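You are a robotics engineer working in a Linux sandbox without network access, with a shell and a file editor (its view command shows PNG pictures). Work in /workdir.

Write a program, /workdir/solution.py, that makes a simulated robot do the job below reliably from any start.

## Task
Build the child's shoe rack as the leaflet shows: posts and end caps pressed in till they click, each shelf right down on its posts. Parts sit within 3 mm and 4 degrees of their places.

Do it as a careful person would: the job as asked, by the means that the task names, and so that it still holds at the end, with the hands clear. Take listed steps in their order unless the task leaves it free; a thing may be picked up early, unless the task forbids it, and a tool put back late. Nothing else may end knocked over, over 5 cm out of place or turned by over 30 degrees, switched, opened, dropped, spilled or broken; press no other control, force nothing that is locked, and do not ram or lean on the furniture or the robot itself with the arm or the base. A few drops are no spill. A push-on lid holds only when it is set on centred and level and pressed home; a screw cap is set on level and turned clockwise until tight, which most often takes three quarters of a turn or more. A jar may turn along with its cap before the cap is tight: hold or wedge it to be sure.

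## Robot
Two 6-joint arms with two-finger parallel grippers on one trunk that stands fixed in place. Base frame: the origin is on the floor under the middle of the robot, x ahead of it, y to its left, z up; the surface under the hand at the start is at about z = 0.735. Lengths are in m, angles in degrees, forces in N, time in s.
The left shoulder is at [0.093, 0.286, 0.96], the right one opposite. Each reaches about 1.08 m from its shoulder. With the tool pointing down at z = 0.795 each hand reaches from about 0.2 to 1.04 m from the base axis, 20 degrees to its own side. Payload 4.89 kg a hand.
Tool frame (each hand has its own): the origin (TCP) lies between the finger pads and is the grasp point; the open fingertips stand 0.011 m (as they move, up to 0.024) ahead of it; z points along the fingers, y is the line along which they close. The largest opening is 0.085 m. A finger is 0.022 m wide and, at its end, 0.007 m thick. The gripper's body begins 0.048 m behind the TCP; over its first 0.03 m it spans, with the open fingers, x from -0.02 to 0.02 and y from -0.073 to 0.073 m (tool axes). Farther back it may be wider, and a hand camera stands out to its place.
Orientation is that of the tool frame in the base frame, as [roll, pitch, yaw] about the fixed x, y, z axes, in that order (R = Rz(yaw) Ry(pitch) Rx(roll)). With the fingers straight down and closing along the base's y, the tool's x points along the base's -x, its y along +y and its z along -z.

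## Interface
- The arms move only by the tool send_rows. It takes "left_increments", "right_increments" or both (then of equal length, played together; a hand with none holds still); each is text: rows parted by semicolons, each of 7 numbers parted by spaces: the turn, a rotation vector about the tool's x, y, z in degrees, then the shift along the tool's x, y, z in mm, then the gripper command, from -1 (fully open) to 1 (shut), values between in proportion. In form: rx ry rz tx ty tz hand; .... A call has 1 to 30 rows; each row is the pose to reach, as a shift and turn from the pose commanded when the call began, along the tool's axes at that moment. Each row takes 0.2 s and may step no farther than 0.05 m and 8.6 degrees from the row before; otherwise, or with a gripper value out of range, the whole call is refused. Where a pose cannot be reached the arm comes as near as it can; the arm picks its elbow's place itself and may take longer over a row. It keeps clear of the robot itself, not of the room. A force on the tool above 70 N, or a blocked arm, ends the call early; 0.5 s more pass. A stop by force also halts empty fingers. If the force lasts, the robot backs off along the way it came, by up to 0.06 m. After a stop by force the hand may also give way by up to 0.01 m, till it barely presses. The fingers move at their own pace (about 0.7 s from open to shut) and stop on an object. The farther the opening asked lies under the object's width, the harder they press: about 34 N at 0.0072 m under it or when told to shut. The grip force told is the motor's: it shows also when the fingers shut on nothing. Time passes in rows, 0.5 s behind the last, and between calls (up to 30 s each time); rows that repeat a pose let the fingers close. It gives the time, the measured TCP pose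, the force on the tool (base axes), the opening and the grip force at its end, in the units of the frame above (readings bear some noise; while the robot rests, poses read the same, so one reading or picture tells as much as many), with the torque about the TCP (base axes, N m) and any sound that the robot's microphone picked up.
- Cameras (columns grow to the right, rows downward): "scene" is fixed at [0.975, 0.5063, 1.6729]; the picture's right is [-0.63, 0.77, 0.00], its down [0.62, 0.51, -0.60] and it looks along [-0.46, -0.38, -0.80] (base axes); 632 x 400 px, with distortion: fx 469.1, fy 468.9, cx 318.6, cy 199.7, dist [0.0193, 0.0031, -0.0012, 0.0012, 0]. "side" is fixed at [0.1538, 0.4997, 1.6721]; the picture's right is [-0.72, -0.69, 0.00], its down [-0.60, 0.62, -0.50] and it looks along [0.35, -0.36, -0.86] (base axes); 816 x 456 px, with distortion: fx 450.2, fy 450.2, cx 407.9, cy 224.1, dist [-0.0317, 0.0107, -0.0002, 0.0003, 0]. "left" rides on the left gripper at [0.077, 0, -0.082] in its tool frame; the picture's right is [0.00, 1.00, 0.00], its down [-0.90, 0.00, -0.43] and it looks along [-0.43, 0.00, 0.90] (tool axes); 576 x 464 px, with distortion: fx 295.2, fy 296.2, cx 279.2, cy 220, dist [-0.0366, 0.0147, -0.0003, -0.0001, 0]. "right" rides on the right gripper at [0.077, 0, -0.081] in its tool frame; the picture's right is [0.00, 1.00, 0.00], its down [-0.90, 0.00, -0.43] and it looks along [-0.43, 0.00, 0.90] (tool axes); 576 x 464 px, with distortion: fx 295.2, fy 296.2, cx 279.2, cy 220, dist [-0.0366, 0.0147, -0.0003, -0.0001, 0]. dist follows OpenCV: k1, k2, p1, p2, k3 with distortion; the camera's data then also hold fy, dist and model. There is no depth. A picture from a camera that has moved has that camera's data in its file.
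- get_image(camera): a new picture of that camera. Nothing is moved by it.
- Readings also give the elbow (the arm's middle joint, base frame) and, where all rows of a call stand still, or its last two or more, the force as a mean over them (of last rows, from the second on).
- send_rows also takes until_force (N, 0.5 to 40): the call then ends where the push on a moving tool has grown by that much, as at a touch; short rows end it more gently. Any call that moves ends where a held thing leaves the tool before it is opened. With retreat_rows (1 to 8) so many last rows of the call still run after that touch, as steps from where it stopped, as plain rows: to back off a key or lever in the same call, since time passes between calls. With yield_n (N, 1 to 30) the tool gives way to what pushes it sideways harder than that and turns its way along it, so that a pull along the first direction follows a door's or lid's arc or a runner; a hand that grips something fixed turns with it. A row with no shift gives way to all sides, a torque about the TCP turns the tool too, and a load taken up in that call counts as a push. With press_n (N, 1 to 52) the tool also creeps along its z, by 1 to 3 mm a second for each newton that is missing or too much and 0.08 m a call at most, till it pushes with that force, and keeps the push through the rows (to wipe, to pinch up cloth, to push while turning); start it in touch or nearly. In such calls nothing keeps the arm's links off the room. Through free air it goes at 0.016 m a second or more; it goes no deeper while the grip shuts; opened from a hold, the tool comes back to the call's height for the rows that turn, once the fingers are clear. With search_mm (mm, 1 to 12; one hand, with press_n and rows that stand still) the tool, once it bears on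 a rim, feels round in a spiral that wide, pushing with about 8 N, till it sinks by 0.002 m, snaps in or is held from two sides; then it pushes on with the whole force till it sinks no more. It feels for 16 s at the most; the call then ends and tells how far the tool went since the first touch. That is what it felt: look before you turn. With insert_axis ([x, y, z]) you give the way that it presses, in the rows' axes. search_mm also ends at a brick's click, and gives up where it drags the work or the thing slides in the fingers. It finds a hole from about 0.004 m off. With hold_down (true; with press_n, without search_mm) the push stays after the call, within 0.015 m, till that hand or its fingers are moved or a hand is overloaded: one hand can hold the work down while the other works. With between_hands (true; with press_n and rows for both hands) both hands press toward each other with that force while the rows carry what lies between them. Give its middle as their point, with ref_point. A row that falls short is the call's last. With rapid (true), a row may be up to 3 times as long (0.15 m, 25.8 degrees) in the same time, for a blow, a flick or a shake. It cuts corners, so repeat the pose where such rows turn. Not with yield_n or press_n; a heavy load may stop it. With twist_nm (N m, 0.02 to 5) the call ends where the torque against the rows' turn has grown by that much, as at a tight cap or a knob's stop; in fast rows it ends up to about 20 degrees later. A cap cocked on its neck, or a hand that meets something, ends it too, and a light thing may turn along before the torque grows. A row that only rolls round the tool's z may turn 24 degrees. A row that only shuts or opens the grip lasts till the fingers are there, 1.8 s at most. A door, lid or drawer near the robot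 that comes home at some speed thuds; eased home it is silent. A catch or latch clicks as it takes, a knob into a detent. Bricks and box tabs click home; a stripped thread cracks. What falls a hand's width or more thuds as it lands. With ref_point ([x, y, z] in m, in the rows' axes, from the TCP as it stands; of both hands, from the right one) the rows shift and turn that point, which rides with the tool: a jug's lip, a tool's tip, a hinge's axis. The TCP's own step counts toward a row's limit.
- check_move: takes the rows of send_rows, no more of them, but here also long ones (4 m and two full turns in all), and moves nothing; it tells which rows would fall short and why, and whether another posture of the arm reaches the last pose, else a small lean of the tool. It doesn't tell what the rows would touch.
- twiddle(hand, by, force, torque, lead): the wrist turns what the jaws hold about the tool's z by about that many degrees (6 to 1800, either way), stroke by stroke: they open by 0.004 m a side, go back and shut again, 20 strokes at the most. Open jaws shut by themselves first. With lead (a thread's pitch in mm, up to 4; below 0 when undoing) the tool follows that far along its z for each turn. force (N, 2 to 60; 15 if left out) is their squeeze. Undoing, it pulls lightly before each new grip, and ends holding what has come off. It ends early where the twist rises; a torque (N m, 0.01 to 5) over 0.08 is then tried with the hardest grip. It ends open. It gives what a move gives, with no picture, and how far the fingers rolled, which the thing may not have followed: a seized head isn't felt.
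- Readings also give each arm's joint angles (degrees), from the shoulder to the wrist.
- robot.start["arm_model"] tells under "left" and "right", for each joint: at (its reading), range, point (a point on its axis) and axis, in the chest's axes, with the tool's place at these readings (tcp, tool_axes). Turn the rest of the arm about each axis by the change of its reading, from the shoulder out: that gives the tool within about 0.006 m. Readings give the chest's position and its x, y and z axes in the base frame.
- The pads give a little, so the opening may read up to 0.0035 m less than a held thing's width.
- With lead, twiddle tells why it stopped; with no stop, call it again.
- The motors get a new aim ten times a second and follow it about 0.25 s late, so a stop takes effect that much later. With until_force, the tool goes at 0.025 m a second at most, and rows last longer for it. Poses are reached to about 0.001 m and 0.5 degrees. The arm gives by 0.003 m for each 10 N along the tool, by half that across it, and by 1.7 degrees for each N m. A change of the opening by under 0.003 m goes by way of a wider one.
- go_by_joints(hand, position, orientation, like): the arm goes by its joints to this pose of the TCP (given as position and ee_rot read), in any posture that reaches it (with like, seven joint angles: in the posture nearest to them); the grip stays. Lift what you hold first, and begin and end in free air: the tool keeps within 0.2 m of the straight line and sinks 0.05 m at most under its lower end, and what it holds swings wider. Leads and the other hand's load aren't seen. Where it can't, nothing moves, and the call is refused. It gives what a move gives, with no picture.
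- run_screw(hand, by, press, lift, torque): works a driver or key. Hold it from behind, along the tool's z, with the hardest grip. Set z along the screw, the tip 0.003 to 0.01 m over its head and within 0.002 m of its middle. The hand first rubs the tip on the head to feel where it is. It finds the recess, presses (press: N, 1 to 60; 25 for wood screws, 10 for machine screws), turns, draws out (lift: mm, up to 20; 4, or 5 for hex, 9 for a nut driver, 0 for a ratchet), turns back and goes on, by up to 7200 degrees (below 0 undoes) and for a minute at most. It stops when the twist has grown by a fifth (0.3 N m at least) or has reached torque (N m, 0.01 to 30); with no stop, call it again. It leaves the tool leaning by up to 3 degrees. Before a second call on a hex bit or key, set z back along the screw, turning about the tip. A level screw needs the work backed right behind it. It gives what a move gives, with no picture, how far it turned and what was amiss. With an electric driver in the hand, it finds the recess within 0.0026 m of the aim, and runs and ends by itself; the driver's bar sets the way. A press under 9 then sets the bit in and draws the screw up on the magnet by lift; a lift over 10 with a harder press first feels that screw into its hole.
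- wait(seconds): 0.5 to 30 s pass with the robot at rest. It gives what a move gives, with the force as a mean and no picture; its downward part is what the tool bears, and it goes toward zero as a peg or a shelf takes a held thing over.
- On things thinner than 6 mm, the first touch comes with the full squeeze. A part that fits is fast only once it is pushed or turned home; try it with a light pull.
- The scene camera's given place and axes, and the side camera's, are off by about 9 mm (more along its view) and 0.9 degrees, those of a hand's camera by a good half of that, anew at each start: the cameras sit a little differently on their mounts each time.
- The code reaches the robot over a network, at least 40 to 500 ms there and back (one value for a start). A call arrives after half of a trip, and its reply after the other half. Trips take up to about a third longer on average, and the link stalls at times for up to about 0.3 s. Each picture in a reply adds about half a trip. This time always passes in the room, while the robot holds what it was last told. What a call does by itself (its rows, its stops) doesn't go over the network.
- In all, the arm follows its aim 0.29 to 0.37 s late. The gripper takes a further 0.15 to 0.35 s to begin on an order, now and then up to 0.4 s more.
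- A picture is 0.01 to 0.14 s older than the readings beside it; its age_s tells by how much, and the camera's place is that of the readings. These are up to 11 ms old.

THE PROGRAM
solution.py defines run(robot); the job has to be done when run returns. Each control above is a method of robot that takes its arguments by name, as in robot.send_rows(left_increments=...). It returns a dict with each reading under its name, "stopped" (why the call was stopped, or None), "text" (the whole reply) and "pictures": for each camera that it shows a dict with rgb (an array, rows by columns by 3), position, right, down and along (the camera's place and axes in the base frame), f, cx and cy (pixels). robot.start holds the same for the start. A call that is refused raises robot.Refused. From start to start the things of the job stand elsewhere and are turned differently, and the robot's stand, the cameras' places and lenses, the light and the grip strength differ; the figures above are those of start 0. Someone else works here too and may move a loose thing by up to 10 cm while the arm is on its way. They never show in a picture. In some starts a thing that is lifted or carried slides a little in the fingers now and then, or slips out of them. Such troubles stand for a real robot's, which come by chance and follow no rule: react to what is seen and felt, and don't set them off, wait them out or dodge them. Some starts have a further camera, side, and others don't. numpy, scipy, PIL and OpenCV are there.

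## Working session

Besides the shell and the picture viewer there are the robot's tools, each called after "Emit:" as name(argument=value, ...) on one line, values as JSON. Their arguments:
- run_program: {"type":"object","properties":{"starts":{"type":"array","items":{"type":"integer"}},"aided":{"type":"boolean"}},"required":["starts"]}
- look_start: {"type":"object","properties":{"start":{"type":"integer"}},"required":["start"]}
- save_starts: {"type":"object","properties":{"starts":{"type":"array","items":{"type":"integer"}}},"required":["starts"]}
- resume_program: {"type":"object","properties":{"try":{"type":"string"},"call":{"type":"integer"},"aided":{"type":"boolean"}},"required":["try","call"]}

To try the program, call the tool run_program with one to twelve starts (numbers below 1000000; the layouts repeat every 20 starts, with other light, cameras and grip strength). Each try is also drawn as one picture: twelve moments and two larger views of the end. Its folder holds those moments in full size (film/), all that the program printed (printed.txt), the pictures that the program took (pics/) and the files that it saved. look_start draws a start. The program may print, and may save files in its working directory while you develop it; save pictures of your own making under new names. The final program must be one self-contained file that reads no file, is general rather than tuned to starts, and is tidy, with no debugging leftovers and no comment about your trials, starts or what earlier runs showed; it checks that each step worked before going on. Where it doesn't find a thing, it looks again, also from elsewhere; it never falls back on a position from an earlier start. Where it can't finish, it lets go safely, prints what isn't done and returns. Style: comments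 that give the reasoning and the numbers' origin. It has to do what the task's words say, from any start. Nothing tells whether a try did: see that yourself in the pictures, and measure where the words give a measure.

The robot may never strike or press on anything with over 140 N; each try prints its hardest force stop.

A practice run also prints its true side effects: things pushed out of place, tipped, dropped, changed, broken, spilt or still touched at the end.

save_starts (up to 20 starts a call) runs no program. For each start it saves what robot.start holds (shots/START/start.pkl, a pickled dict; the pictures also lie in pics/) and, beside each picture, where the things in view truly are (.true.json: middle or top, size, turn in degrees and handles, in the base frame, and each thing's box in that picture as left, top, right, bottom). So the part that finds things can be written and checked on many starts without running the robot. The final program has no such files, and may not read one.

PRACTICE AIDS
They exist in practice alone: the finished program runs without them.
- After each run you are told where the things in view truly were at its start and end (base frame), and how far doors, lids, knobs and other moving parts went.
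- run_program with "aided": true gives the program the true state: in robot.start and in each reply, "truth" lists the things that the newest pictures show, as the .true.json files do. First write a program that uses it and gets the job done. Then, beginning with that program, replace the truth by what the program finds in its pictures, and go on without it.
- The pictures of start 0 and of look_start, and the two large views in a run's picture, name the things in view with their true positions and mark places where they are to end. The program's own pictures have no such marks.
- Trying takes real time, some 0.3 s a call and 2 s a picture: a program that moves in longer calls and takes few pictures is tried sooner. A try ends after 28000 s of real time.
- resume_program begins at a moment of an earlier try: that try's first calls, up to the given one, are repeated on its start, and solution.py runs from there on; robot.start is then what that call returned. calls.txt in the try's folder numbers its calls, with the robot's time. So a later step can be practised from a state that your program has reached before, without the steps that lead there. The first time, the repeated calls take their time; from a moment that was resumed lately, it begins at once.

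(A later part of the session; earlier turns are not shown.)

```bash
cd /workdir && cat src/z_dev.py src/z_slip.py src/z_resume.py src/z_stop.py tmp/mkres.py tmp/lg.sh
```

```text
# ---- development hooks (not part of the final program)
import pickle, time, traceback, builtins
LOG = open('log.txt', 'w'); DEV = dict(t=0, n=0, pic=-1, truth=None, arm=None)
np.set_printoptions(linewidth=220, suppress=True, precision=1)
def log(*a): builtins.print('%6.1f #%d' % (DEV['t'], DEV['n']), *a, file=LOG, flush=True)
class Spy:
    def __init__(s, r): s.r = r; s.start = r.start; s.Refused = r.Refused
    def __getattr__(s, name):
        def f(**kw):
            r = getattr(s.r, name)(**kw); DEV['n'] += 1; DEV['t'] = r.get('time_s', DEV['t'])
            if r.get('truth'): DEV['truth'] = r['truth']
            if name == 'check_move': log('   check', r['text'][:300])
            elif r.get('stopped') or r.get('heard'):
                h = 'left' if 'left_increments' in kw else 'right'
                log('   ', h[0], (np.array(r.get(h + '_position', [0])) * 1e3), r.get(h + '_force'), r.get(h + '_opening'), kw.get('until_force'), (r.get('stopped') or '')[:14 if 'until_force' in kw else 160], r.get('heard') or '')
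            if name == 'get_image':
                a = DEV['b'].arms[1 if kw['camera'] == 'left' else -1]; DEV['pic'] += 1; p = dict(r['pictures'][kw['camera']])
                p['rgb'] = cv2.imencode('.webp', p['rgb'], [cv2.IMWRITE_WEBP_QUALITY, 101])[1] if False else None
                pickle.dump(dict(pic=p, mount=a.mount, error=a.camera_error, opening=a.opening, truth=r.get('truth'), n=DEV['n'], hand=a.name), open('v%03d.pkl' % DEV['pic'], 'wb'))
            return r
        return f
def versus(part):
    if not DEV['truth'] or part is None: return ''
    L = [t for t in DEV['truth'] if {'post': 'steel'}.get(part.name, part.name) in t['name']]
    if not L: return ''
    t = min(L, key=lambda t: norm(part.middle - t['centre'])); return 'vs truth %s tilt %d' % ((part.middle - t['centre']) * 1e3, t['tilt'])
def say(p): return '%s %s yaw %.1f tilt %.1f %s' % (p.name, p.middle * 1e3, heading(p.pose), tilt(p.pose), versus(p))
_fit = fit
def fit(*a, **k):
    r = _fit(*a, **k); DEV['share'] = r[1]; return r
_track = track
def track(s, spread, reaches):
    r = _track(s, spread, reaches)
    if len(spread) > 6: log('cal', r[0][:3] * 1e3, np.degrees(r[0][3:6]) * 10, 'z %.1f' % (r[0][6] * 1e3), [(round(h / v, 2)) for h, v in r[1][::2].tolist() if v >= 150])
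    return r
def wrap(cls, name, before=None, after=None):
    if not hasattr(cls, name): return
    f = getattr(cls, name)
    def g(self, *a, **k):
        s = before(self, *a) if before else None; t = time.process_time()
        try: r = f(self, *a, **k)
        except Trouble as e:
            if not hasattr(e, 'told'): e.told = 1; log('!! %s: %s (pic %d, share %.2f)' % (name, e, DEV['pic'], DEV.get('share', 0))); DEV.setdefault('notes', []).append('%d:%s' % (DEV['n'], e))
            raise
        if after: after(self, s, r, *a)
        return r
    setattr(cls, name, g)
def save(b, tag):
    log('==', tag, 'level', b.level, len(b.fitted))
    pickle.dump(dump(b), open('s%03d.pkl' % DEV['n'], 'wb'))
def plain(v):
    if isinstance(v, Part): return ('PART', v.name, v.pose)
    return [plain(x) for x in v] if isinstance(v, list) else v
def unplain(v):
    if isinstance(v, tuple) and len(v) and isinstance(v[0], str) and v[0] == 'PART': return Part(v[1], v[2])
    return [unplain(x) for x in v] if isinstance(v, list) else v
def dump(b): return ({k: plain(v) for k, v in b.__dict__.items() if k not in ('robot', 'arms', 'arm', 'first_views', 'sounds', 'search', 'stand_clear')}, b.arm.side, {s: {k: plain(v) for k, v in a.__dict__.items() if k not in ('robot', 'sounds')} for s, a in b.arms.items()})
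_init = Builder.__init__
def init(self, robot): DEV['b'] = self; _init(self, robot)
Builder.__init__ = init
for n in ('fit_peg', 'fit_shelf', 'set_out', 'search', 'turn_over'): wrap(Builder, n, lambda b, *a, n=n: save(b, n))
wrap(Builder, 'search', lambda b: time.process_time(), lambda b, s, r, *a: log('  found p%d cpu %.0f missing' % (DEV['pic'], time.process_time() - s), b.missing('post'), b.missing('cap'), *['\n      ' + say(p) for p in b.loose if p.fallen or (b.blocks and p.kind == 'post' and not b.in_block(p)) or p.middle[2] > .85]))
wrap(Builder, 'locate', after=lambda b, s, r, v, p: log('  locate p%d %.2f' % (DEV['pic'], DEV['share']), say(p)))
wrap(Builder, 'locate_rack', lambda b, v: b.rack, lambda b, s, r, v: log('  rack p%d %.2f d' % (DEV['pic'], DEV['share']), (b.rack - s)[:3, 3] * 1e3, say(b.shelf_at(b.level))))
wrap(Builder, 'inspect', lambda b, *a: b.arm.grip, lambda b, s, r, *a: log('  held p%d %.2f d' % (DEV['pic'], DEV['share']), (b.arm.grip - s)[:3, 3] * 1e3, say(b.arm.load), 'SLID' * int(abs(b.arm.grip - s)[2, 3] > .002)))
wrap(Builder, 'plan_grasp', lambda *a: time.process_time(), lambda b, s, r, p, *a: log('  grasp', b.arm.name, r is not None and '%s slant %d at %s way %s w %d' % (Rotation.from_matrix((p.pose @ r[0])[:3, :3] @ np.diag([-1., 1, -1])).as_euler('xyz', degrees=True), round(180 - tilt(r[0])), r[0][:3, 3] * 1e3, (len(r[1]), r[1][-1] * 1e3), r[2] * 1e3), 'cpu %.1f' % (time.process_time() - s)))
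wrap(Builder, 'take_stock', after=lambda b, s, r: log('  leaflet', (inv(b.layout) @ b.leaflet)[:2, 3] * 1e3, round(heading(b.leaflet), 1)))
wrap(Builder, 'study', after=lambda b, s, r, p: log('  study p%d' % DEV['pic'], say(p)))
wrap(Builder, 'put_down', lambda b: b.arm.load, lambda b, s, r: log('  put down', say(s)))
wrap(Builder, 'push', after=lambda b, s, r, *a: log('  push short %.1f' % (r * 1e3), 'snap' * b.clicked(), 'MISS' * int(r > DEPTH / 3)))
wrap(Builder, 'press', after=lambda b, s, r, *a: log('  PRESS short %.1f' % (r * 1e3), 'snap' * b.clicked()))
wrap(Arm, 'settle', lambda a, *r: DEV['n'], lambda a, s, r, goal, pts=((0, 0, 0),), *x: log('  settle', DEV['n'] - s, 'miss %.1f' % (norm((apply(goal, pts) - apply(a.pose, pts))[:, :2], axis=1).max() * 1e3)))
wrap(Builder, 'roll_aside', lambda b, p: p.middle, lambda b, s, r, p: log('  ROLL', (p.middle - s) * 1e3, b.arm.name, say(p)))
for n in ('pick', 'insert', 'travel', 'calibrate', 'find_shelves', 'step', 'take_stock'): wrap(Builder, n)
wrap(Arm, 'read')
def print(*a):
    import sys
    e = sys.exc_info()[1]
    if e is not None and not isinstance(e, Trouble): log('!! Error', traceback.format_exc()); builtins.print(*a)
    if not a[0].startswith('Trouble'): builtins.print(*a)
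_run = run
def run(robot):
    t = time.process_time()
    try: _run(Spy(robot))
    except Exception: log(traceback.format_exc()); builtins.print(traceback.format_exc()[-100:])
    log('end cpu %.0f' % (time.process_time() - t)); builtins.print(*[n[:44] for n in DEV.get('notes', [])[:12]], sep='; ')
# forced slips for practice
_move = Arm.move; _pick = Builder.pick
SL = dict(left=None, rng=None, count={})
CHANCE = dict(post=.3, cap=.45, shelf=.4); MOST = dict(post=2, cap=2, shelf=1)
def pick(self, part, seat, side):
    SL['left'] = None
    if not _pick(self, part, seat, side): return False
    if SL['rng'] is None: SL['rng'] = np.random.default_rng(int(self.rack[0, 3] * 1e7))
    key = part.name; r = SL['rng']
    if seat is not None and r.random() < CHANCE[part.kind] and SL['count'].get(key, 0) < MOST[part.kind]:
        d = seat[:3, 3] - (self.arm.pose @ self.arm.grip)[:3, 3]; SL['count'][key] = SL['count'].get(key, 0) + 1
        SL['left'] = r.uniform(0.1, 1) * (norm(d[:2]) + abs(d[2] + .044) + .03)
    return True
Builder.pick = pick
def move(self, *goals, stride=0.04, **guard):
    if self.load and SL['left'] is not None:
        poses = [p for a, b in zip((self.pose, *goals), goals) for p in between(a, b, .005)]
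        way = np.cumsum(norm(np.diff([self.pose[:3, 3]] + [p[:3, 3] for p in poses], axis=0), axis=1))
        if way[-1] > SL['left'] or guard:
            if not guard:
                k = np.searchsorted(way, SL['left']); done = [g for g in goals if any(np.allclose(g, p) for p in poses[:k])]
                _move(self, *done, poses[k], stride=stride)
            SL['left'] = None; part = self.load; self.load = None; self.width = self.opening + .008; _move(self, self.pose); self.width = 0; _move(self, self.pose)
            log('FORCED', part.name, apply(inv(DEV['b'].layout), (self.pose @ self.grip)[:3, 3]) * 1e3); DEV.setdefault('notes', []).append('%d:F-%s' % (DEV['n'], part.name))
            self.load = part if self.opening > .012 else None
            e = Trouble('forced'); e.told = 1; raise e
        SL['left'] -= way[-1]
    return _move(self, *goals, stride=stride, **guard)
Arm.move = move
import base64, zlib
_init2 = Builder.__init__
def init2(self, robot):
    (d, side, A), F = pickle.loads(zlib.decompress(base64.b64decode(BLOB)))
    now = dict(robot.start); robot.start = dict(pickle.loads(zlib.decompress(base64.b64decode(START))))
    _init2(self, robot); self.__dict__.update({k: unplain(v) for k, v in d.items()}); self.arm = self.arms[side]; DEV['n'] = 347
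    for s, a in A.items():
        self.arms[s].__dict__.update({k: unplain(v) for k, v in a.items() if k != 'sounds'})
        self.arms[s].tool_in_model = inv(self.arms[s].links(self.arms[s].joints)[-1]) @ self.arms[s].pose
    for f in F: f['pic']['rgb'] = cv2.imdecode(np.frombuffer(f['pic']['rgb'], np.uint8), 1)
    self.first_views = [View(f['pic'], f['mount'], f['error'], f['opening']) for f in F]; self.setbacks = 0
    if False:
        _search, _clear = self.search, self.stand_clear
        def once(): self.search, self.stand_clear = _search, _clear
        self.search, self.stand_clear = once, lambda: None
Builder.__init__ = init2
BLOB = b'eJzMuAVUXMu2Ltx4ILgElwQNBKdx6ASCu7sFd3eHIMEaJ0FDcA/uNAR3dwkWCO5uDyL7vnPe3vvse8cvr3qMXqtmzZr1zVlV86taPrBxNt5QgIfiGUsTBm+h52rt6BAb9sTK0dLGlUFH39rOkMHS0cLBVM/OTs81NgxZx85Q39rK3sHOUd8hNiY2DO6HZmwYgpXBT5WYWAlAQKwg1JvYoFj5WBoJKAlYCdjAWBO4MDgDB1cbw4dO0Eacse+Cf7bDhEHxxkpLS4vf3ZcffxIAh9g37wR9VBGfit7c7YHO1kiiifXUIYBfpTXI6BV5ydJvOei33u/2/AQPT9xF7z/0/7Xsgy7G/Kw9AtZBf97+X3qx9zDCECwM9YwsDB1iTWBNEB48M0H8V78w7pHuWZ6h0N/sgfj434xkLidCDHZLmJLK7fihyWj42PbWQdGgH3IQjNVPvQ/pFJFeYnJNLxXVXPX9EyD2ybB632Ptmt4Zheu08SvwbzyE4d4jLquJ1cZ/ihTWTk/f/G9h9jTvSS+e74HSsMgdYNSy/giQo5DkQUH40m856Lfe7/aebsFb9vPQvwzo4iUawY7W938GE87C0MnQIlYCKgzeyNTBwdAgFnwPEyABFXgvk4C+/wdIAH68Q/14h/nxD/1D8lN+L4m8N2NtbW8Yq3W/amFlX8krxobB2N3b+jv368FWtxf3Uf2Mn/COKEn/D3d4WeXUvAvnfstBv/V+t89v+YQKLY/+H+7f/ZqlhWlERl+Vf+Z+UKwJcxiMvp7N3yL93ePfbSibTmErYk+B/t3y7zehZFQVIef4v0CyD0pPGsiG6/xn6+kBqQn3/wRl+lr16mfCv0b5nuDsQ5pQ7V8up/9vUHZBrzJ88flrlBS2ytYrmM3/P8cyomPu0v9vYnnd/viwfyHj/6FYGobBv7Gw1je3f9hX9wsV7kftb5fqXyXpkSsc24VHq3+ZpPndUc8Vvoz8JXAvSQEav5r/RnjV/icoO4iF5q2h/hrlYUIsE33n8F8ugs+9Ktv1Df88vI8sTe0d9MwNHwIc9sje0OGN3kO0JaAcfzCf5wPsByKGtdKzNIwNg7UwNLpnY1h7UwPDh4wJ52xq4GASKwJKrZHbCiCpuVew1jOIlQ6DNbYz/fuUosu4kDBxtwehlLuuPQvRBJ3vY5Dt1blAfJ5fHsAbG4K6Ji6oOvM0QSGkOi+v7iOwoS7I2DatAAHUPb/reUcDcvEJn6uocQFRGVohn8MpQkyDA3in7u0Fl7yKgmH6q23yrxEIg7O0NrjP/Q8eQuv9GaUiBPxAyym65IZdLILVrAn+ckKj+fUP6z/qL1Rfut+3Lomrvvwh9FF++Vv/5yh2elbGhn9m/YFGHuzb/Oj30rD51/OnnWaV5l+jvPwLN36NZ/DrKftTH9325Z/aW/xVXzR8+ROXjbWp1Z96/UBpD7hya0gCtuRqikE/3Fma+cPv8y8G+bqKZaAHqRv2yH+UE3Mavza1/gwKPp6d9LWfAbH+KLOgscQ14pzvcyBKeN84wdA5UP7BiNQb9CnQ+LoZ3WnCPCg7qY3ss93YH/J4wVCL9aslkAD/9+nCyzHQ64dq3vCvA4eei6n937rzF4sBQsg4TwHvWwnBnR44U1jZ+w+LBwD4K/1fctAv+R/b+rfe73Z6QaKtZXYCyK/n7/ovO78WJ7y9xf02+1OHfq3K/wTzr8oP8zAO+n+2Q2F+2sb790gf34y5bFC1/ISG6GBtbaG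j5/Kn6GB+h1v0d3h/j/uvbv4R/n8Pxx/P3/0fxnQMg9M3MbT/+3Pvb4P/7vBPg7R/yVp/Duy/9H5ug91/eO61eTgI/h3MkFEzu7X7XNWYlAca87IA5czAnKyUWkB+xngexMfzqUfvvQWox/Llu3s90C89CFdFl1NT2gSoN8MWaHnf/ksP8tvezzk7/Gcw4c0edv/fLa+fm5SiOfHDQ6Fv/m3ghxhL9WV/332RVHz5o26v/PKnHsXPpIfyY4mYWun8TLF/F46+ug889+dWSLkE8jM+2k5+A9n3BoIIkqCGC6JysYslUGmuoDKMfD+//4Ed98P51p/8aRk/kSQoBSvl08TFGMjlCXs6H4IkBOqYzfb1vTwHFtXp9t6eiftdmdSLln94r7K2MbQytTK+J7O0p/TOzOD2B3Zw/NP8+F/Q6XsEscznmUBRCVQbSWvbkE+fpkUfu81CYoMC1EcbykHTyrJdD5DP2mTej6ZjghhUWZZ63flAgMKHhPYSMlpWFz31kROCI6Ia99DPxryo+d4OqDldqOropuIvTiP/Bh1Z/56c7fR0DO3srO3+BC78z/lkmiSserIi4g7JGOeHI4fWAvWg00ZAbBUhrtToWbroDqBUwRAJWosAEJ0PBTR8vsnPbff7HGBiec9jpsYm9/Gw/iEzsREBvWNqQtmhCTexlTax+7swfZXt7Li+nxGe+kbdchnEBpo7bWr4Ok1Iif1HhPRNBYhkzHJqhioZ7+2vGwxqmV0xzAV9A1P78sET406e5z/1Qbqr6r1Chos8v+1VZDV2z9wG/aMZNnF98ML9r5f7D8oqfvZyMsOGD2ny6g+jP+oc6i+NHkq2+ssfwnuO/63/w7jf/23sbvLuv8Hrf6wzpZbcTOmXGaDHldmunc9H/qP8N9/fk/D9gp6BFAyOK28zzoJ6FB86zIF+xMxoAoLRWVcTDj8G2hBluHt6MwNi+1TBcf6l7w+5uLs/o2T2Imgl64HweyA/x+v9OXGR/wNKBzXAYWKDOtog70YWFh/H/GdK/yv9X3LQL/kfnv+u/+73Hyj9x2YySfh/h8tNUv+ax/89snYhEauHpGU/I5v1P2Dvf8tJf7D3//H83z13NCn8v523Tcr/DqEw8QHs0s0ehBh+k0GNJwEydmtUER6vCXKSIXliJvUVVOr3el75Xp5aZMW+erMHyuYhlvzwBRYkJGJ3gbbRCSHZokS3ea/5I3hk2em8byIkBx4y2E/K/2eUbVL3n7j6+U9O7nvU/LvnD3GMyk+OHlV++UN4n7x+6lH9TBUtf+c5ddyn/gekSbN0E7kfNCEF754j6EPDgpg3b3K8chZBOOu4y1X3cq6Zi6J7PRCFOFcMYiY75JpoMse+tAdifYd3ZF0KA+nO9bCnzGKHHPNEf31g+8+7OtCcdGX/zPMuEVBwjEODmdelSfffgbXkC6Uw5wWCuBG9uHy/bUPk/StOS7xmIddBDxePctDE0uzHB4IRZ6fM3XbEBpFeuT4+URYEAdiUmGjzWCHxNPltflovIdz50naf7/th49Mc+HzbBgGk3qLIlPwzPjYZ+msKrp8Nxfz60Q60c9kyYRamBcKSOifWcDcD4THqCkJHv4EMd2KYNjDaQdZHyuk6cHV+7h3HoIfPHw+XVBgbU/0ft9VH92dMUwdTa6u/OMGj/usnbRPMP/ugjYfp39yTLrQA6pirfOsxVA6aKbzUtGw/+nU3/sX2f2bfjBvqPgMK4jFaZUA1wMn/cW9B2H8iKnvtAvl5Djawdv4LfL/7I0PTBT2Z3gXpsTyEXxD0keDhgvTrOgenZ2F9fx77WwO/O2DptY7SGbpCfhn8CQDKKFbkpZ39j6UfBq3vcl+z/aPmel8z9/mB+z5WDzU7/59tsAamf3rNgPtjWBo4Ngx23sZPEEpH6MRHhBG/8LNC/j1F/u8fGcLg7fQMTPXuX+D0jA117O8Pmlm+8BTzjIRhMHbGb2IF4qoBgLupu0UAuriwmDAA6n4oqPsf4G4WIAiAgX4oD/8w9wUWHvahPIKHh4NHfISEhPgIEREJGQ0Z6THqY0REFAwUVDR0dAx0JGRMLEx0rPt39AcjUA89YWAf3XdEf4z4GP2/Xe6aARiPoIagX8JAPQNAY0DBYEDdtQFI73HCQf0ov/2GgoaBhYNHeISI9PheoRIdAH0/NjQsDBwcLOx9q+d9OwAWAw7zKfMreCw5PYRnttgsvlHpj8gFSltw5If3KVjf2PkhIj3BxcMnoKSipnlOywZk5+Dk4hZ8LSQsIiomrqCopKyiqqaub2BoZGxiambv4Ojk7OLq5v82IDAo+F1IdExsXHzC+w+JnzIys7JzcvPyy8orKquqa2rrvrS2tXd0dnX3jIyOjU9MTk3PLC2vrH5bW/++sXlweHR8cnp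2fnH54BcUAAbqd/lTvzDu/YKGvQ8pwoNfUNDODwoYsHBPmeExX8kh6NliPWPxfYQtEJVe2oJIziq/j/PGbhjpCQXbEuXBg2s/PPtnjvn9jzz7w7H/8msGgAwDdT95MBgAEOBKmYvJBu4VWwjeWaYYO4kMfu6u8MT8llBYsUp9sIX+xkjZ9iyukG2EuWlkV/hkVGL762kX+3ZFp1LMeVYrKoRV/opqPfEwolVFVPFF3zGnPK9rTqNVZYth/Fln+LVcaaRaHE9+FYOzfOfQQIrxoi53lHIb4SFuxWoy2K7B+3muKrUW7Nepp6VvBYvLK+tHtBvjC/N/ykNobikIae3t5tV/VraegOzanG7Gvq2WqsTsG+XfUkjnHD7czKlk99ELaJnzlRD9VbtxJ4XZLgIMF0jdVDVwVy0soAc1jhalNzmCtjBaz3dQbiSn2jp2qCPE2RUQR7yZl8QnzB9npyuBLmSMe9UcIfQo4ePhV44eG+aQgUaAU7/MGnonSLzA9SnSHHLIk8XpiFZcBubJKCUrmT0xPkTsC+qbi21bWU3MOwCr8oYj1yx9ZpIL33luJQDPgm8iempXlzXVTGL8gsmVzDE3ynZs/2toaUB9ubURznrD2Z523IGvQFFS/K6Q6ztDhJItVRn7MlJEBUWELie5QKKQ4vIXQ4W5cxjKuyHdGGufdZm5ZbLFO1guaEU0ScWje3HNKMDFMvqqKDYKjoWN3CXnypsdkS9L6WI+61MX6W8+CeVXs61RgPkwtvKYi7zRQCsnt8hSKivoHS7nLh2DkQqYJxcf7JABX2olMqihYuFPlqwsGT8631tF0fxdSlPU0GV8zRbZ8zJNfJstVAFbnDmCWfG4kYrHAbZYbNctcdbXKSeLXcyI8hEidQB+oct6hJSRWKiDLKrZXNaLT7EfxI5Y2pi/0yWOFhO4ZiZwIq9FEm/b0QnXi7bgkPFfFHqyW47AshjoZ5mhlUxEDhw15z5uE9uKOS6RDgvPsD0tYdiXo91fnMz8cpUQs1Adwrlem27VzEySlvIiaH0QR3squj9wOdPLkOgoNe41y0m5kdCev/pwzRH3QUhXFaCLybUgqyuGsCaz/c1oXyuUqiI+Mt7JjuLCUjcZCav8LNdhqDNVeKByQ/CqlQXySIeBH9MrPLZq3+tKI94Yxd21jgWZiSKLZ8dhBi/XIWbpHgABz/xtNeanVGUnrrZYkcIAIJpexkBf3h0AkaJttSzkO0Xd68/xAraHJCddU/PPJ4rXIg0CO8y80b+6qmtmUZKVwmz0yw8/mchxXBTo1SUGL1BMSo4anBQbt6z0Di8Cjj4bVbVGywB< truncated 464951 characters >reTzzRNdThHvD5TDzKFfLInTB5FGLnTQ4W7dHEOSsL0mdhC10VoR2oYsSITH6xEzbWHbIyN2f6nGzaQh8KYf5N62o09Y1xwdrJpD1FcCNBt9BFcqtkHHL500frxKHS7hTYVp8h/zU0mOm707Dcj7KQFn3zMTGEs4Qk+euWg/gj9VU9AxOpCSPJWtkeCmCh123XWsyE7RF92IMRj3RJYCNOipDeI8qVzU3A78vY2Q55FW0duXDNrFJFuNhWrzjavbhF/Z9qOrXblPbbmwJkbKW+dSct0uCHUUNqeMWx5s5WgLe/VXJrKvBMZ+JP3vbfJ/BvXyUkKM9XsSn8xHXIwtMGE2rV7wTCPGVnm85KbXVT72VRWhPXQWpsqth+RIwl8I0MSba1yFtEOrMdDmRB7/22LECh3o49sQtrPd9ezmgZtk9bzDj+EA5ofSH/iDgyrh/JadD1UiS6/d43E61n/NboMTTlBxH0gtB1sg260fDrxbhDv63zXk9Onot4w/4Z4d9pjjz6tmvYshZX1LKbWP5WbmyDI4ov0aQv7QZlaIbtnIt4vjPVSTI0tq3tv3k7YC9kN7DkLazQxpPQsHcpOIKAeQ1ke+JPh8SQRayGLAr8xP1Me976DBgRuCbb7aR6TG0HFdlwmxxl/FmMcs7uXvusbZaz11xJOVGy4wbRruHbwuE9OoZQbYoz+xqeD/TQSvyZLiaxIQ6+8RG68xRaz/1wZujYb7JIrXT+0cVKnMKrAc9iOujw94CDn1rpTVX8dbajDoKumLOq0kTJ25N7RAFoeU4XBE1OcpPK/zCuZ+fwIIVM3HSM0K+Zvr7P+pj1wZ6SUSj1YPl+jn2gSpGaD9+bsXk5cyb7kI1t0Fjlrb8iuI8/4JCFImRbI4bVq99fQ94ALYf7SBKNhtMHe0dMYTNEed66krJVLCenO31Tjfgus/7+ZfeVN8rRMXvKUs7PAIrlhIW9lmv+/TVscZL3USlbfeJs7VQ6IVcNPEYrgx7p358BKc5/E5XO2zakkY2sDwabEaqZG+84ztra/VP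HBh7qYkEKBxq+hsiGZwBWXdfGL5wFf3OkmhKdUXKSr3fa1h9/TRu4hk58ZmLiTkT2ZnO7qMBRLk7/QZGo4ELw40neuuVqczoQ5fHwNLOEnlEJwzHpYejYjy3rrCaCP/nUJjmsarVcIeoT5NdoFrQ6ARF1VRSwdj6a1jYtzXOqK3t5fWJUnAIYY6fu+vQTJKBUdMSLuCJrH86bQuXK88i3otksHKDXt6Y8kAz7TAIVYDlSGzR0VmFCQAFCtMgCILCQVoEvRp4uLICWApfCswqEjGmetYsRWYrzPyu7EpLHua6k37ToXHC7b3fHzZagctx4K0F09I9Ut3f3z14c0xakGj6Br3A7OXW1GRIz/lEE3p4b/dmIb02pZw41KU7a7kOoHZNP1EjjT9TtCgJnquy1URlBNX36bFqePJn936nfSv+3onFS7aH+0daUPiSHKC0lUb85jug3MQq0gb7LH0eem3ZmKvi/j1VUv1oMkeT8p80dt4a8lvvn7TKzF78Qh/vjXY74UkfUNq/yWkS1B3m+ZblqDJ37d9dsj4iXrZ0Gye2zunJtR4wLxhBJCgOfXmhIxEyJSRwZkTy8OxdB6eAv+ivN8KSkRN99BhDQOc4YegZAsOSeRpTSYxOYWXw9iXPMNZ4BqEX0tAO5KeYPR21NSIXz62nWydM12m09lEebC1+Kc5qaJCoBlLOWpMk/PSnM6U0xSbnXwVUwkJhX8ZP+e/HrA9tzpd+vza1qJZpy1raUczckAirMbMPPC9oIzavTch8zYr7S1Ij9a7IX6/L1clssWWhM+zhud61zBf7d1edZXqzrBsVnTy0S5dP5G8WhSy98cRGtF5Tp+BKIQ8M/whoXDk3etDelW+w79qv2vRoEXbZxmL/dN1vXCA36bH0259cjh6NseWQJzdAAzobxzHTXA4IeEMJJXDvPoqTx0Zjkt9xdBf1seJgPNV18Pwn9hEoxjFkwOoXFkzAjftL2cfViNKiCSgX2SvPwDXqrGQ2lhUzaBTKGl7oGK1N7Uy5UbKKpyFkW1nX4E9qJkJ5F3K+Cx5U1q5fWgj+wFVjC870x1llQsdaqJLIlVDoTZu0HXWA973Sa4zzQaG3YvcnMlyFoiZoYjiTe3ynwMTdh+m1S9+Gqm80g0d5EfZM2ZYWm5BaT0/s5R/QhDlsOZUpdcyKpl3b5EaQ8WVBNApvxxvSf9r8Ry9jtlUyUtM8AxR/4fWivE5cnvhl65gODoWrq+NnW38LifOBxHw76AOIC5u5uphXFLtVCr//OdTzQI08nvMUpEYVd5swWHZc5OdBnwJYxKg5aFEKzEnP7U1zJQVs+W30+WF9ujV3MVZYpoic/enjYBfNYhqWLkuySoFstusmYPOE9ATJHrhmeFhJjNmLw6PepM7Wuo2HaPr+zulnhZMdocN8Fs0o1G6xhRMdvw/PzeER8N2gZ20wQIyeZWl5eeLOBm+4YU4if5G+Qtaz86IsAEy1lTI/gnAZqXPxkXjIgar4DBl+46+bLrx6cx0okIyQJKm9BeKyG5yxCZJv0srzW971TtVwgQD4f0QApYOUpm2XobeCZSsrHCJzhLrCsgnhSgLP7R45jUnwFUHkUgiBC/yBjuG+4b9CS1uBAYZOAiP/pSEmOHSBW/Q9UP9p0YYtOoQRDr6pC1rA2EAG5fd84O56GzlPScFN11LqyYu8s6Uv5fNmQKv+S0E2HjhMB/j0l9q+WzHmqeqQP/p+CeaLpq4HM8zU93xd5kQd/4C4iYOvvf5/ERd+PPFTRNyxPT28R7tSNe9BF/hCM/BLcQ0cbctBJPKWgJMp057lVkABJNNZjPBUybihl5UGjoIVo2BanUf9JsrgnUBzTdPH8WgMNquXZDIxvEpCOhec6WzOo7LSAyo2OFX9l9aQ8snX8MY/j1gSPuT/0MflMxe8uEzOkfHthtay7twe+5XfsgdgsH6bsDxOMNt+jqKDs6/Pn61mnzI5mDwd7yH27dmyU5ysIDGDljo+aIXxtNo9QQd/NrnYfsxKiFZ1A/efjNHRzywNVIHOGFAEfrrLzgYZwqcLgYBGh91UBCpZozaipr1TDZbvQW/BQENjUD0PaQF1AGAh722J7M/ryArWtjoQQNMDvk893PO74GHIyU78CzkwwRcd1HtGZxbF9pVImsc7YKf4Y5+u+/q/2eHmcPGiVv4lKtYnEV6/5pir5uyr/9EnggW+qkVa6953t7nmOe0Vp20HybhurVia0VtimfDS7eMHsEPVJe63utTBGbqHzbS7VE6WuDE3T05t7EaWnihFbtrO/xO3TNb6yU9dBPT1tRbpTPmLn7Z/3igRRMopVFYzymYt2O3Zqh2AHBzlEFq53KI+2yktFXPo1V+UH/Er3BguMF/MLxCPzxCsdzWXfOJCpGwSY1jo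iyU819hwpzwCWxjBJeNuNen7GmKaGjoUsp8Ngx2aHp+p5bviZe4fsDbVbU+giL8P9eGwSylrGuUSYf/3wkuGanq9Gc7M0B/QmQc4xVH7MNecpWatvcWW2vRo5vlnL51Er4OaID9woGJdLgrgdGcIejMkbZoqm3dnVTt4pSlYvWGuUsk+dCV/tFTc4g6veQ0EEUjF0rC4KxnvTrRi9jgBkuvb+E3NtchYuUJ6s1ufznMaNUw8QHRIj4wsq80LtUWiKVPuTgKzTjFPAS058aISqUY+bnSw2ud2vRRpjIchyQx5ot6zdRZ8B7O6jpf4COJ4gaV7n34c+GjRm9/LMASZfck2/J9FgF1cuYblFFmAkUlZl2vnbmNDsj3tbbKrh6Bt3RHCPgMp3yMIpmczN+Nd8SZAtVb4aU+1SGSdJhCBoMGFkcEPgkRFhr1T+jhy/Mr+iUoYBXR8VawSX60XsjibmNGqvE0oZRLq+1aJgfGZD6ltzlSiyrxQJ7z9cJCBQcL0RjdQhZnptkSn2FPIpMZWtJQn459g3dzOdWHZ2j/7iunxZIRZJSQ9v4Q2w9deG6rq56TW98tbL9DRMUBjf08Wg7KrUc/CQseK6Fk/yU0HfzEwQ0U4SMoMBP6sLUzxaHbLMv8zVUJp2sVbcipfF3A34+ivkypbWX4eK/6gWJ61ANws3/u1yyYMa2TAyuKdJRLxQILF8kaLys30FpdO3hhkvaW2R91C3Dm02wYVKjZvmQbHbKi1kz/qjYF+G7zcGOBOxDQKo5LITVFE+95l2sNSlbtqjVVx5Wt9PYLuPzSHqcYB+cIYXUoH1svVESTXm5lXQh/Eqd/5BpS/v2sfRy1yK6fWL+GThfDnXuJmTAvSbh7aK1GDwXtbfaS0DsvWoYPmvJkkQf5GV89P6RVccpZQ/uF4SK/zZb8p7oi5ApcDYrPg+AITPscWz3JwoTkY3zJVyzAXPhYqu2n5ez0hwcODWzsdHRxnW75qraJ6x3zXNkxWsdqI3e4tH1DX0sp4EV5B18EhZOtlfQ3UcRknLilFSgBIFD45xlgRSFtz2s6BKJ45CXnWvRf5tCqhM6UdknMkl1zBxuEz6FCN1soPHFb3oVdnyBTHcPq4XtZj7Tf48yjD5fjXYEE13wPlulxK3mIleet+mN/IAmYHc27jttXfceCritCu0ttuROCCvWGMnUBel+tvWncM1KWZfUFT6c7k8jL79e27O2yvGDhH+ZBmH4lgTAjbOR7y4+X/sGlvITHYqCs4lDBtzLkzym9Ro2jrRJDvJcDReYUHbJBYueG1WyHKVR8cLRRDkU8c4R03ZqOK7qhupvSh45ywa8pGSaQJ1lI+rFz68Af7vrS9e1dFZ6eDnJo6UrabbjlFeg7lTfj1ceQ+D0jttz1v++LmDE0lsrpfs7Uit9Xe8fRlZrcXQa4ZipKXi48ljl5AlWu470KiTpBmHGmrD+3YtP588PS8/clEfUUklDkPvU1VPidITFb4m0kSbweMn5ge1f3hwzG3CV9DBbRzbOnykplYVPcB/RI526MgQR96gWDxZn/KOey8RXqX/W+nUOUFUW1FVvzafjMxcHL5keWZOz70PYlcUChRNc13MxPUSTfN7oWv4TTuMfwO3mT/3XfWyPGqDwh1WRbTs+Udc59y065uid1FLA4Ba1oM5srb1SKlbEmO6+MrJa/7kfKvW4gh3W3sS2QafzKUhVNnvPAqg8QZITNW6G9KnRCJsdW+sJZCoMs2NOHlI46q8MZU53biPR3i8kJk5769GzkoJTQ6bIpl2fABb6FNL4UElY1u7jFn/8ja0anPUup4W33b/12wW07fMaK8tm0Ql7ubmrwmyoukRR9IeVDrTt0q25T6DvTfw8h/7MvJINOiOOJ0Cf3/ym5FSorYN3hMjLfObf2HJDVUNyLqH7yZIkQuIr7AyEL4ZbZd2g5dxSg4JkZVj6v3wuuwpNfmjk4V8ul6H/4QKLsIVRdy3Mk7FeN1vTujGzgV8BwOZ1zqschoZytkzcwnaQTQ5rOdj3015frRLHopWHmfcxi6Cc7UR40HtvI4Uonuy8xgmaQQHhhi//bgOc8n4ogjF/7zJzf1iHLxF6kj4NP0XPys2vrA3keggsLXjD0fH/DPAg2Mnp5b2Xn2E9O9AkBgvjQ2vC02AqIXkE/hQnLspYMVLTRlotrxSoDzs3MofVaMVk7euk+hrFt9QtfiqGyIuiOP4PnCJmf+YjgXLfWsca56b8vvyCqf/grL/8Qx/fbGKt8CH2i2HH98aB1GgE0w2QnsYqJ3iU2JYCAYxHb9NEMHHSHBKv3+9CsnDBmXkZ3uQfJ+fP0lK28wOffcPufWGAd9XodE5DaW8vnOvOvWeAQGxT8PtZfXJBm/tZevyPWIz9hBfywttbv/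mRvsKeztX/kH3qDNh0P081NUdHyOKYkCMTFSGX2PlT9qb5fZmBFew+gijsssPHrZsOV+fGB8gxvsW8XM32qLxDXSrGpSS6ZSVqNp6xtf2fpBdRD9FuPuVGhb2vsrcAOLmO9EnS43sHjRglKrxhtgw81vBjiHvsnisL4c2ql7+4X9PtLrToGI9prmgpg47WZ529v40qbZBj2Zc2af5d7Vzz+HsjK1mj36s/QJu5K+s9N0NZioTdCjB6ZXvkmP6l2r/GyHSeGvg23s1zMO/0X1hma95x7EbyY1ye/Ztg3RtzhOifkLU+zYOZcZ4lU/a8dbZqyLwHoPz5N6Eh8CoBVP7nN/cxzSD+m1nOrH2G0X81iLW6wPBOkOBBhSikl9GIarxBQeL+Jn48QWLBeSNB7V8GjHcc8tzOQ8smcdPnAjyNDUmLMy/3PSzbQca2rDly/I596r5Kz/iD28T7WM3VHJTyUYftNNhYuLvzQZTBD4XT5AJP4EnvPzQITZyOeBlP3Ezw6p+j1Y1TPIAxO4X5Di12o4RdVZTY/GA+Ds6cBT3GfrZ9v0cm0Gs/gLixVz2O/jpYMzRZ7o0Dd3PlzHJA4Kla3gBsRpQDy5WAmMROPdiQck4jXaS3JuZAg5yn7T42PO6ABVl7Now6ThvdCrEiuKTQgN1WPPXtV0uYZDwgZFaYMNBxtE9mzVOAVTZW3hRzkan+dhT+m1SzFNSXuBsDOa6FuGMK80Q4xbb76eGa5nUYI4GanbqTL2tP43lfGl3UsQth/gSinca08mvvyVf6/SAjHHWUK0mRlhCxL68SUauBHk9sreh57/deqfGy+Maor0+/hLZcr7oj6ec8ZRr+37eIYKn9K696Xqrpop9mu+qLUok75LQ+czEwxbiJnKT6fqFT8Mvxf1evP++T00r1vhp5kKulwB91etVL7G1S9BNre9NnTsxw9PPHHaCobM+K46XvItPp45af6JbMKwNNSPVt3YP9G9nf5PwVJl0QIvrc4ILneavlQ/sB5bd128r7hi5GkU9YHvfufhzXck/oGvPe/JsU2rF/Gx6EK2gTNI1bNQliK+bhnwijdw5h4B1d9y+MNnXB8f5TIjSxQ+SmS4ed2/oZnc8ltPLTcvmmyYIiPXdGfrMIAZvixSamy1eyHcdQD3tYtgZx666nwxDkkCP7Hp6uqjFry/7UE0nVIVfBo7zBVc1AFjEf0Vz+uzF6qvZmPTA+NACbmG/ML1+GZwbl2VURrqoB0cwSriArxhrUIRQk+UgzvY2oSyl7LzHueFrRG4S36mscvotYm746a0azcK0lmM1jLScRFzYN2CvDGbEREtlyvZvHR1dSVCxc6jnYzY7C5EWCFclxHV1bRuWdXm/hDeWmMIT/O9cvhxhcUGTWJYs2dRtfs3KHjMfXIfi4QCJFnNXlEy5fV2ZGIV0cz1TxZjNbIN98PdzLFrKjExBkfuwnPGv7dJ7ejuaoRkaCmlr5MK8bxoqx8vHXJMD1YZzp6fc/YyPwM2Xb5hk8YlQ1rHHuq7yXqAnQrnkFMGAywNV8aQm1I7jHHAd3cnFjFsqUSWIbWWmubnJaq5KQ+/T6QeUv1UUBcOyya32zkC/43MQ+4+6cKJwYMmoa+PWaLxcp21BQyILSdGitPl6FjZkijtRuaXVwOq2yTgAkmEef6hzZEs+4XIyAfmEHVFpQVTgyFFbDQZTcgzkoaZsyqXIJsgy5cI7Sx6Tfllet158e4vsnqfQ2Z2yN7R0fgbkRD+yy38YXaCcKSntPz75ZUkfxOX7/nwJednnUcbfVu7KpSexM8thSdffTtL7N9+2k2HaPcyv/3RXgUfVixn69x9PH4+Q2KBB2pYqUTL6zJA7rbu973rgzkDWnZag5dElN/jIsOTn4nk3aURcF2rsW+dNJW1V2eyK/FkjsbLdpKVTERoEukgDzQK6m/14N2TWFpOvDeYfQhzAvCn08A5RkIu18Ak88q3ofJW9pb2ZIy2s4gtjtEcZNNXqQHVfGH1KF2oK/LIM9inCcjhdCdV1VJ7B+yqVQkxz4SShL+n9DIhlNkipDxEQOOWHbbynXtxv/ahvv9JeK2Z+YtHPbTgQYW7NT9El4SFxpL3O7FTo5wBtmEm/2vv9DIjOIThXi/g6574iguhq5JbeYXmjG58Lb30GhD8DyB4oyx98fiFm20qeAV8XxqJSYE4F+LIT+CLOJu8PFi7yx2tgaY2JQexFOWyF/BaL/ZqF5H7gL962m8+AxRz2DvEL9jYDq0imGiELUS2Q7WKV1KqvzlSeEF7xAfEygcmqkMmBCcq+yGz5xtHVdD1Iypa95Ok4XoAA3mHQTV/vGOUmQejf/QHWg1/H0GDwlsc3hhHXIEh0+7YyYotMyUh/uJ8z2IBeb9mkp/gA8lTIHqqbIaV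wY6gTjZTetLWmo2qffBC1fbNaV2JDTKHOjIldsqLN779I0NXJivQs3z+6icQzvbuo/iMu3fohjgaCf93rxauGOE0nQQZL1RPPVyeQt9T39gvdZ7m/rO8p0/p2OX2JUG3gP4WJ3IoqLZidLxkOuPLYdDJ1GBqNPQNE9NndNZ7mLio6CDRwyGazf+rVtzZMn9Ck4udVsPi3itY8sr9SQvh1dHSsBOkNOHJnccwJvr8MfTfYtd9foY/8pTTFdx9pJH5KrWeZ/jQFOeYp8w+TqHI1Wi7jTy0eeaK4TFo+P7l7eAZsjLKf4VvNaVSF8o0wtU/TSTo4TAUSjSmWnvqpfF5C8mrk9p4VIz2QVXGKlMA3AaBBu6trvoy93nG8fRHT/VVSYqNxNvqGlaphfEgZyfj0HO4zgEhMhj6NbyEsJ0HqMyNnIRYl5bVQaWl0Pvp1i7bL8cdF+MjFMyAIEh3eGxuRg5OyYzqneTo2ekOe3pO/VXu6R6+Yfz619S1+I5Z62Suy97ZWTKe6deyz1ILpAo1O5LKR4XLuVWS6+Y0lE5hy5qN9P/soLCqqPsQOcsXFE9bwxvVYReKmCSn3OfHNymrejz0PQwOSi8TrijWab7MmGO6/sNcOPAT/Bi+P0zG+XEKTMJzrp2rkCu60Zf1O42zY+a/b/SCF4DUW0hXjrSzrLYCuat9CToT6KHfrfIUw4STA6D1KGO5f7HFXmR8sAKiJpJ91WQ+tN9/mBzF1DKwtAjRDo+XO4vzQr4npjGPC16RraEglzfpfTxMzry8SGC5YxVIqz4Osh26dFXvaqk8JFAFoUCkIfq6iIESLkCgx46/Zjen0N2pbCJUXcy9RnS18HNhNmUbA4iKQte5Zld7k4wbDE39h9aa9fma3fnoj/kWFUynu3dElfvJMcHAp+IPDnyMZRQHLVcivrnmxtoh6PNPNVT2dN8yoMo6fvYAS+lt7SO5iX5lz8rqNFX2WRIPGXAEdI30xlkXx9MGqN1PiQF/Lc+0bCGf25uysI64Sf++rNItA57jQWFV2yy7/BuP8/ENPqvFIMaZd+MZDaWG9Y5I8gcm366NNlwcVIfbDnOJcbL4NTq93aukPMhsnaj0io3vh122fgi6GpUlLeigHnI9ts5tDuhfo3a6qSvytVDw3XvXBXnsddS3+bkTg5aFuwjfEmnI4n5ZCfZeYFA/BrVQINniyoDVwMuQu+U8CDth6i0PU51OwpMb3wa0OaQ7zmGx2citXz6FQczFXPTtsGqqlGRKg10HWJ+2I9s9PpFDZqpAzX5gMjDqQx9xPxj3w3pK/z8thUcH9YxIqOaES/YFRjA/UKkWCOla/w8zryxfckOMncE7BHiWQ7PWRMn44kHL0vcY4f7qZlyxjGmL+76dUZbcCBsktGO0LwF4cy/Ye6QQBxQApwI/1VRVpB28G2pclf+yM4dMz1Tbo3+6Nk1OGz4jBcHQi9b3Z7Fx9LMipH/N5+ZbMr4jZdwS98AHH0hLsRLd/UPz3XFltzdgLX+5UOZ3oBT1VadZtogPj6/PcrSwL0/Oz6ErJ1+hB18jxPNdH284YxqfjcUGiUNvVIv/nhST3ZFEUwP9K1At7R3cHtyQrdCsMJUBokhVWeJJmEosSihK6EnpYkg0FGgAQIR1gD4pkshXjlxDB+iYcuHP8SzO4/qbq29Kvh/CrpbnAOonZjaW85+czCUWBNyXH7qQS9PfeONefpCUAfGAutlLeXyksZb1BRpK/RMpUXar/nSOlZEEE7BxLAFRC8NSq6n8B/r9yLpHklmQa9cLCxcXR5f9h6svQ/2so14u1tl8DYi4SJ3+7Zm2ijCRIVJC0Bj42EhTvP0ujJpj+mhwgsm5/7/JrD17H3v/K5Nf/Xozh6GThYO1gmSQnkaPmYTIPq4h64ebi7maVpGrj+s9RSmxR6FZfHMyTol64WFtauSW5W4Qlcf4Pig5szg=='
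START = b'eJzNVntQFHUcPx7nA9ABa7TxNWfpRArX7T3gQG1PmVyTAU18geHNcbfHHh23d3t7PHzFTENqrGSyZinpjA4pmYZmgznZUpqlpiaOhTEZIqM1loBl5vSw3+5vd9l7gNFf7h87u7/v+/P7fn7fX1Xslu5ElfCsYZOZoX6a9HpxB5vLxNJ4Bc0ua4pWqWhXKW71Z2p0Wl2cG3fSVi/pd9Eu0pOpWa7TphnSM1KAzKg3mlI0iFanT88ohHo4bqVIGmghZmDLK4FXqvAjajhJyo4LbniJTpvOKxlEYTnl8tNWmqR8AV4HiHUGwYleeItapBf3uDzFQnpmkwkuFlM2v1fyLuddQro8tMbmKXbjft4hYtCC1BFEaxJzyzBqQQREZ9KawY+YLlCS6nEXkeVCtojRKNRsMJn5mg3pJqQwjnIVE6HgmHhQQOaICcnoQwdqRoRHRAdqSPBAZFIRPjvwbZTkIQjJAIn4QKVggAziahhCcDkEIkSvBYXq+xAyI1qER0ivTZMQ4nXkkmSE9IiQqiHdDBEyGUHddgL305oghOC+63RwUzPSdIikZqsQUliOyNjwRaWIRkjogrRaWMgyQ2DLsphKfJgRQY3LFrLJGNrl2j/7+KluDG2fFp3w3NEVGNpDYc+au004E6/oX0HZ4qwSHMkesRZxBWcUrSzoyircdafwYOhFg/DgTFJYZwsm3I4jz9+snngEQ9mVV7EDj66SneBMgrLNWQz98Fre3XOXxzCJoZ2uKDcprN+FMC3TvuKfs5jlSVVIOZaldUKKmKXAL34sEUuWrKRKhU2GEH7m2bpx/g/TAYRdUw5cR+5h6O8qor3mPR/OjAymgwh5b+OfN9w1GHfcF6id9EaeAvIEJSn6wdwiYx6vIAhEUMKa+02skbv8Fv9sw5lR4WyB6UioywH6UB8RRB4e9m/Mr+TPu8MkhfFHgfuocBbBUpIl4E1hNS2aAxO35L8jfkjAS1ZyuQrkT/NtAnqFa3tmdsEtuwZD7+zft3Px9pkA+WCahfTk1LTOm+OzUjH01kdP7KovB/Ao+MbrCu57QvtDRibIW5hesDhMD8eZYV6XnQ5QIBY/cWL5jhK+hsn5MqM9gVJvpdZqJylcWxpw0y4bRdkqWSbBSuF20uOnqYCdZutYRi1ossxQjwOq1LHZqmo2K6qIXccuZJOzo7JjqllCx6gddKUX502inWZ2w3oojWGiZrC5ubnz7oNHeGWraLZoQ9Zj1au//iD/zlX0cXfFyoaUdpTsqT616NNelAViRi3sBks8Tej5aIRRGWsGsE7NGn+zMy2Tg0X3oF8cPbJxSM8cTrCOdZDlngGME39qfj/mxs+SEbpz3/42a1m7GNrmJkE79m8taUspiN5g6Cgni1koyG8m2l4B/nzyXyX4exF2HgCJ/6NehrJYByBOhJhqGDNZbUxKm3FsFzclEL1t2Lha1KZfrJvaaOBgDmM5qQ1gBaWkA3eDM5qyOVw28KG2FQtnNdoI+RqQ8A3uiv5LjqmIn5y8thN98/u6ddUFx7myjvqkhmOD26t58l5tPvPSXG5Nzn/bq9uzzjsvgb36q7G3Nadowf/cK2ht4URvQmhiyUO8U3sTi3Jae98NBJjhNqrUCvWC6Rxto8WRc8y7+9u4mWDkqCfyx61y5GziJT4wcnz8MbxQOXKgFQ72DxyjuHQuteAW0Vb8EM6blqUt4uoLA51CwqpFju6oUnhYIAa2+BIVq5Gj4R3Saod0qKm9/Ikvn54HpGn+nXhKB6WANl9ynp91+xEMbQUogoE4OHHfzP2k7MvDGctAlD3dbx9KHQnFHXm1v+aUjAYfJ7Y3XMv7A1w+oD8ovgpkE+eXYejlhqT6jsDdEHGXML1HAOfauT/umXADDJorqgvNY/JBkbG2Cpc8IcLQxbgeRZbcuYMn9KeX7sXQ7sQzT63YMe5BEyJI/ABrVBJzkcXSqqyHjoVDDzoXfyJOpyF+t8sB5+AG+OBMDG33sv2gc9DWdRf/uwZnhtMk6bYqZygXNkM5ZRph0UOKCMtSxhdXnpBEXcj9oiLkSmNZhMXNBGQC94sGSMDw+wWx5eHmF7EjlFlcZGbtnJRajrz2Oca1WpqrjKUnByc+Ld1O23KiMjfvVgOSAKI5CiZAcWfT7VWH/gHWF+M7rrSuPweo0ybcuURmXcidftYEmvKkCV39y+tEiLjv6kt/XLL2XjsI11X7qu9KCShvT7+kQoNIdWbtpvtbJ9Ogw2dplreMTR8cqQa2RiUxF1Esr8pugsUDtCvRpGATcagfNA4SVJPmRD1OHA7lj+w7Mo0j82eghAKBgPZf1EitBQ=='
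_step = Builder.step
def step(self):
    DEV['steps'] = DEV.get('steps', 0) + 1
    if DEV['steps'] > STEPS: self.setbacks = 99; return
    _step(self)
Builder.step = step
STEPS = 2
# tmp/r tmp/mkres.py RUN N [sure] -> src/z_resume.py ; then build z_dev z_resume and resume at call N
from h import *
import re,base64,zlib
run,n=sys.argv[1],int(sys.argv[2]); sure=len(sys.argv)>3
state=pickle.load(open('runs/%s/s%03d.pkl'%(run,n),'rb'))
src=run
k1=int(re.search(r'found p(\d+)',open('runs/%s/log.txt'%run).read())[1]); F=[]
L=sorted([g for g in glob.glob('runs/%s/pics/*.png'%run) if not os.path.basename(g).startswith('000')],key=lambda g:int(os.path.basename(g).split('_')[0]))
for k in range(1,k1+1):
    d=pickle.load(open('runs/%s/v%03d.pkl'%(run,k),'rb'))
    if d['error'].any():
        d['truth']=None; d['pic']['rgb']=cv2.imencode('.jpg',np.array(Image.open(L[k]).convert('RGB')),[1,92])[1].tobytes(); F.append(d)
blob=base64.b64encode(zlib.compress(pickle.dumps((state,F))))
open('src/z_resume.py','w').write('''import base64, zlib
_init2 = Builder.__init__
def init2(self, robot):
    (d, side, A), F = pickle.loads(zlib.decompress(base64.b64decode(BLOB)))
    now = dict(robot.start); robot.start = dict(pickle.loads(zlib.decompress(base64.b64decode(START))))
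    _init2(self, robot); self.__dict__.update({k: unplain(v) for k, v in d.items()}); self.arm = self.arms[side]; DEV['n'] = %d
    for s, a in A.items():
        self.arms[s].__dict__.update({k: unplain(v) for k, v in a.items() if k != 'sounds'})
        self.arms[s].tool_in_model = inv(self.arms[s].links(self.arms[s].joints)[-1]) @ self.arms[s].pose
    for f in F: f['pic']['rgb'] = cv2.imdecode(np.frombuffer(f['pic']['rgb'], np.uint8), 1)
    self.first_views = [View(f['pic'], f['mount'], f['error'], f['opening']) for f in F]; self.setbacks = 0
    if %r:
        _search, _clear = self.search, self.stand_clear
        def once(): self.search, self.stand_clear = _search, _clear
        self.search, self.stand_clear = once, lambda: None
Builder.__init__ = init2
BLOB = %r
START = %r
'''%(n,sure,blob,base64.b64encode(zlib.compress(pickle.dumps({k:({h:{a:b for a,b in v[h].items() if a!='rgb'} for h in ('left','right')} if k=='pictures' else v) for k,v in pickle.load(open('shots/0/start.pkl','rb')).items()})))))
#!/bin/bash
# short digest of a log
grep -E "FORCED|!!|found|study|put down|PRESS|ROLL|MISS|== set_out|== turn|^      |Error|end cpu|grasp.*False" "$@" | cut -c1-135
```

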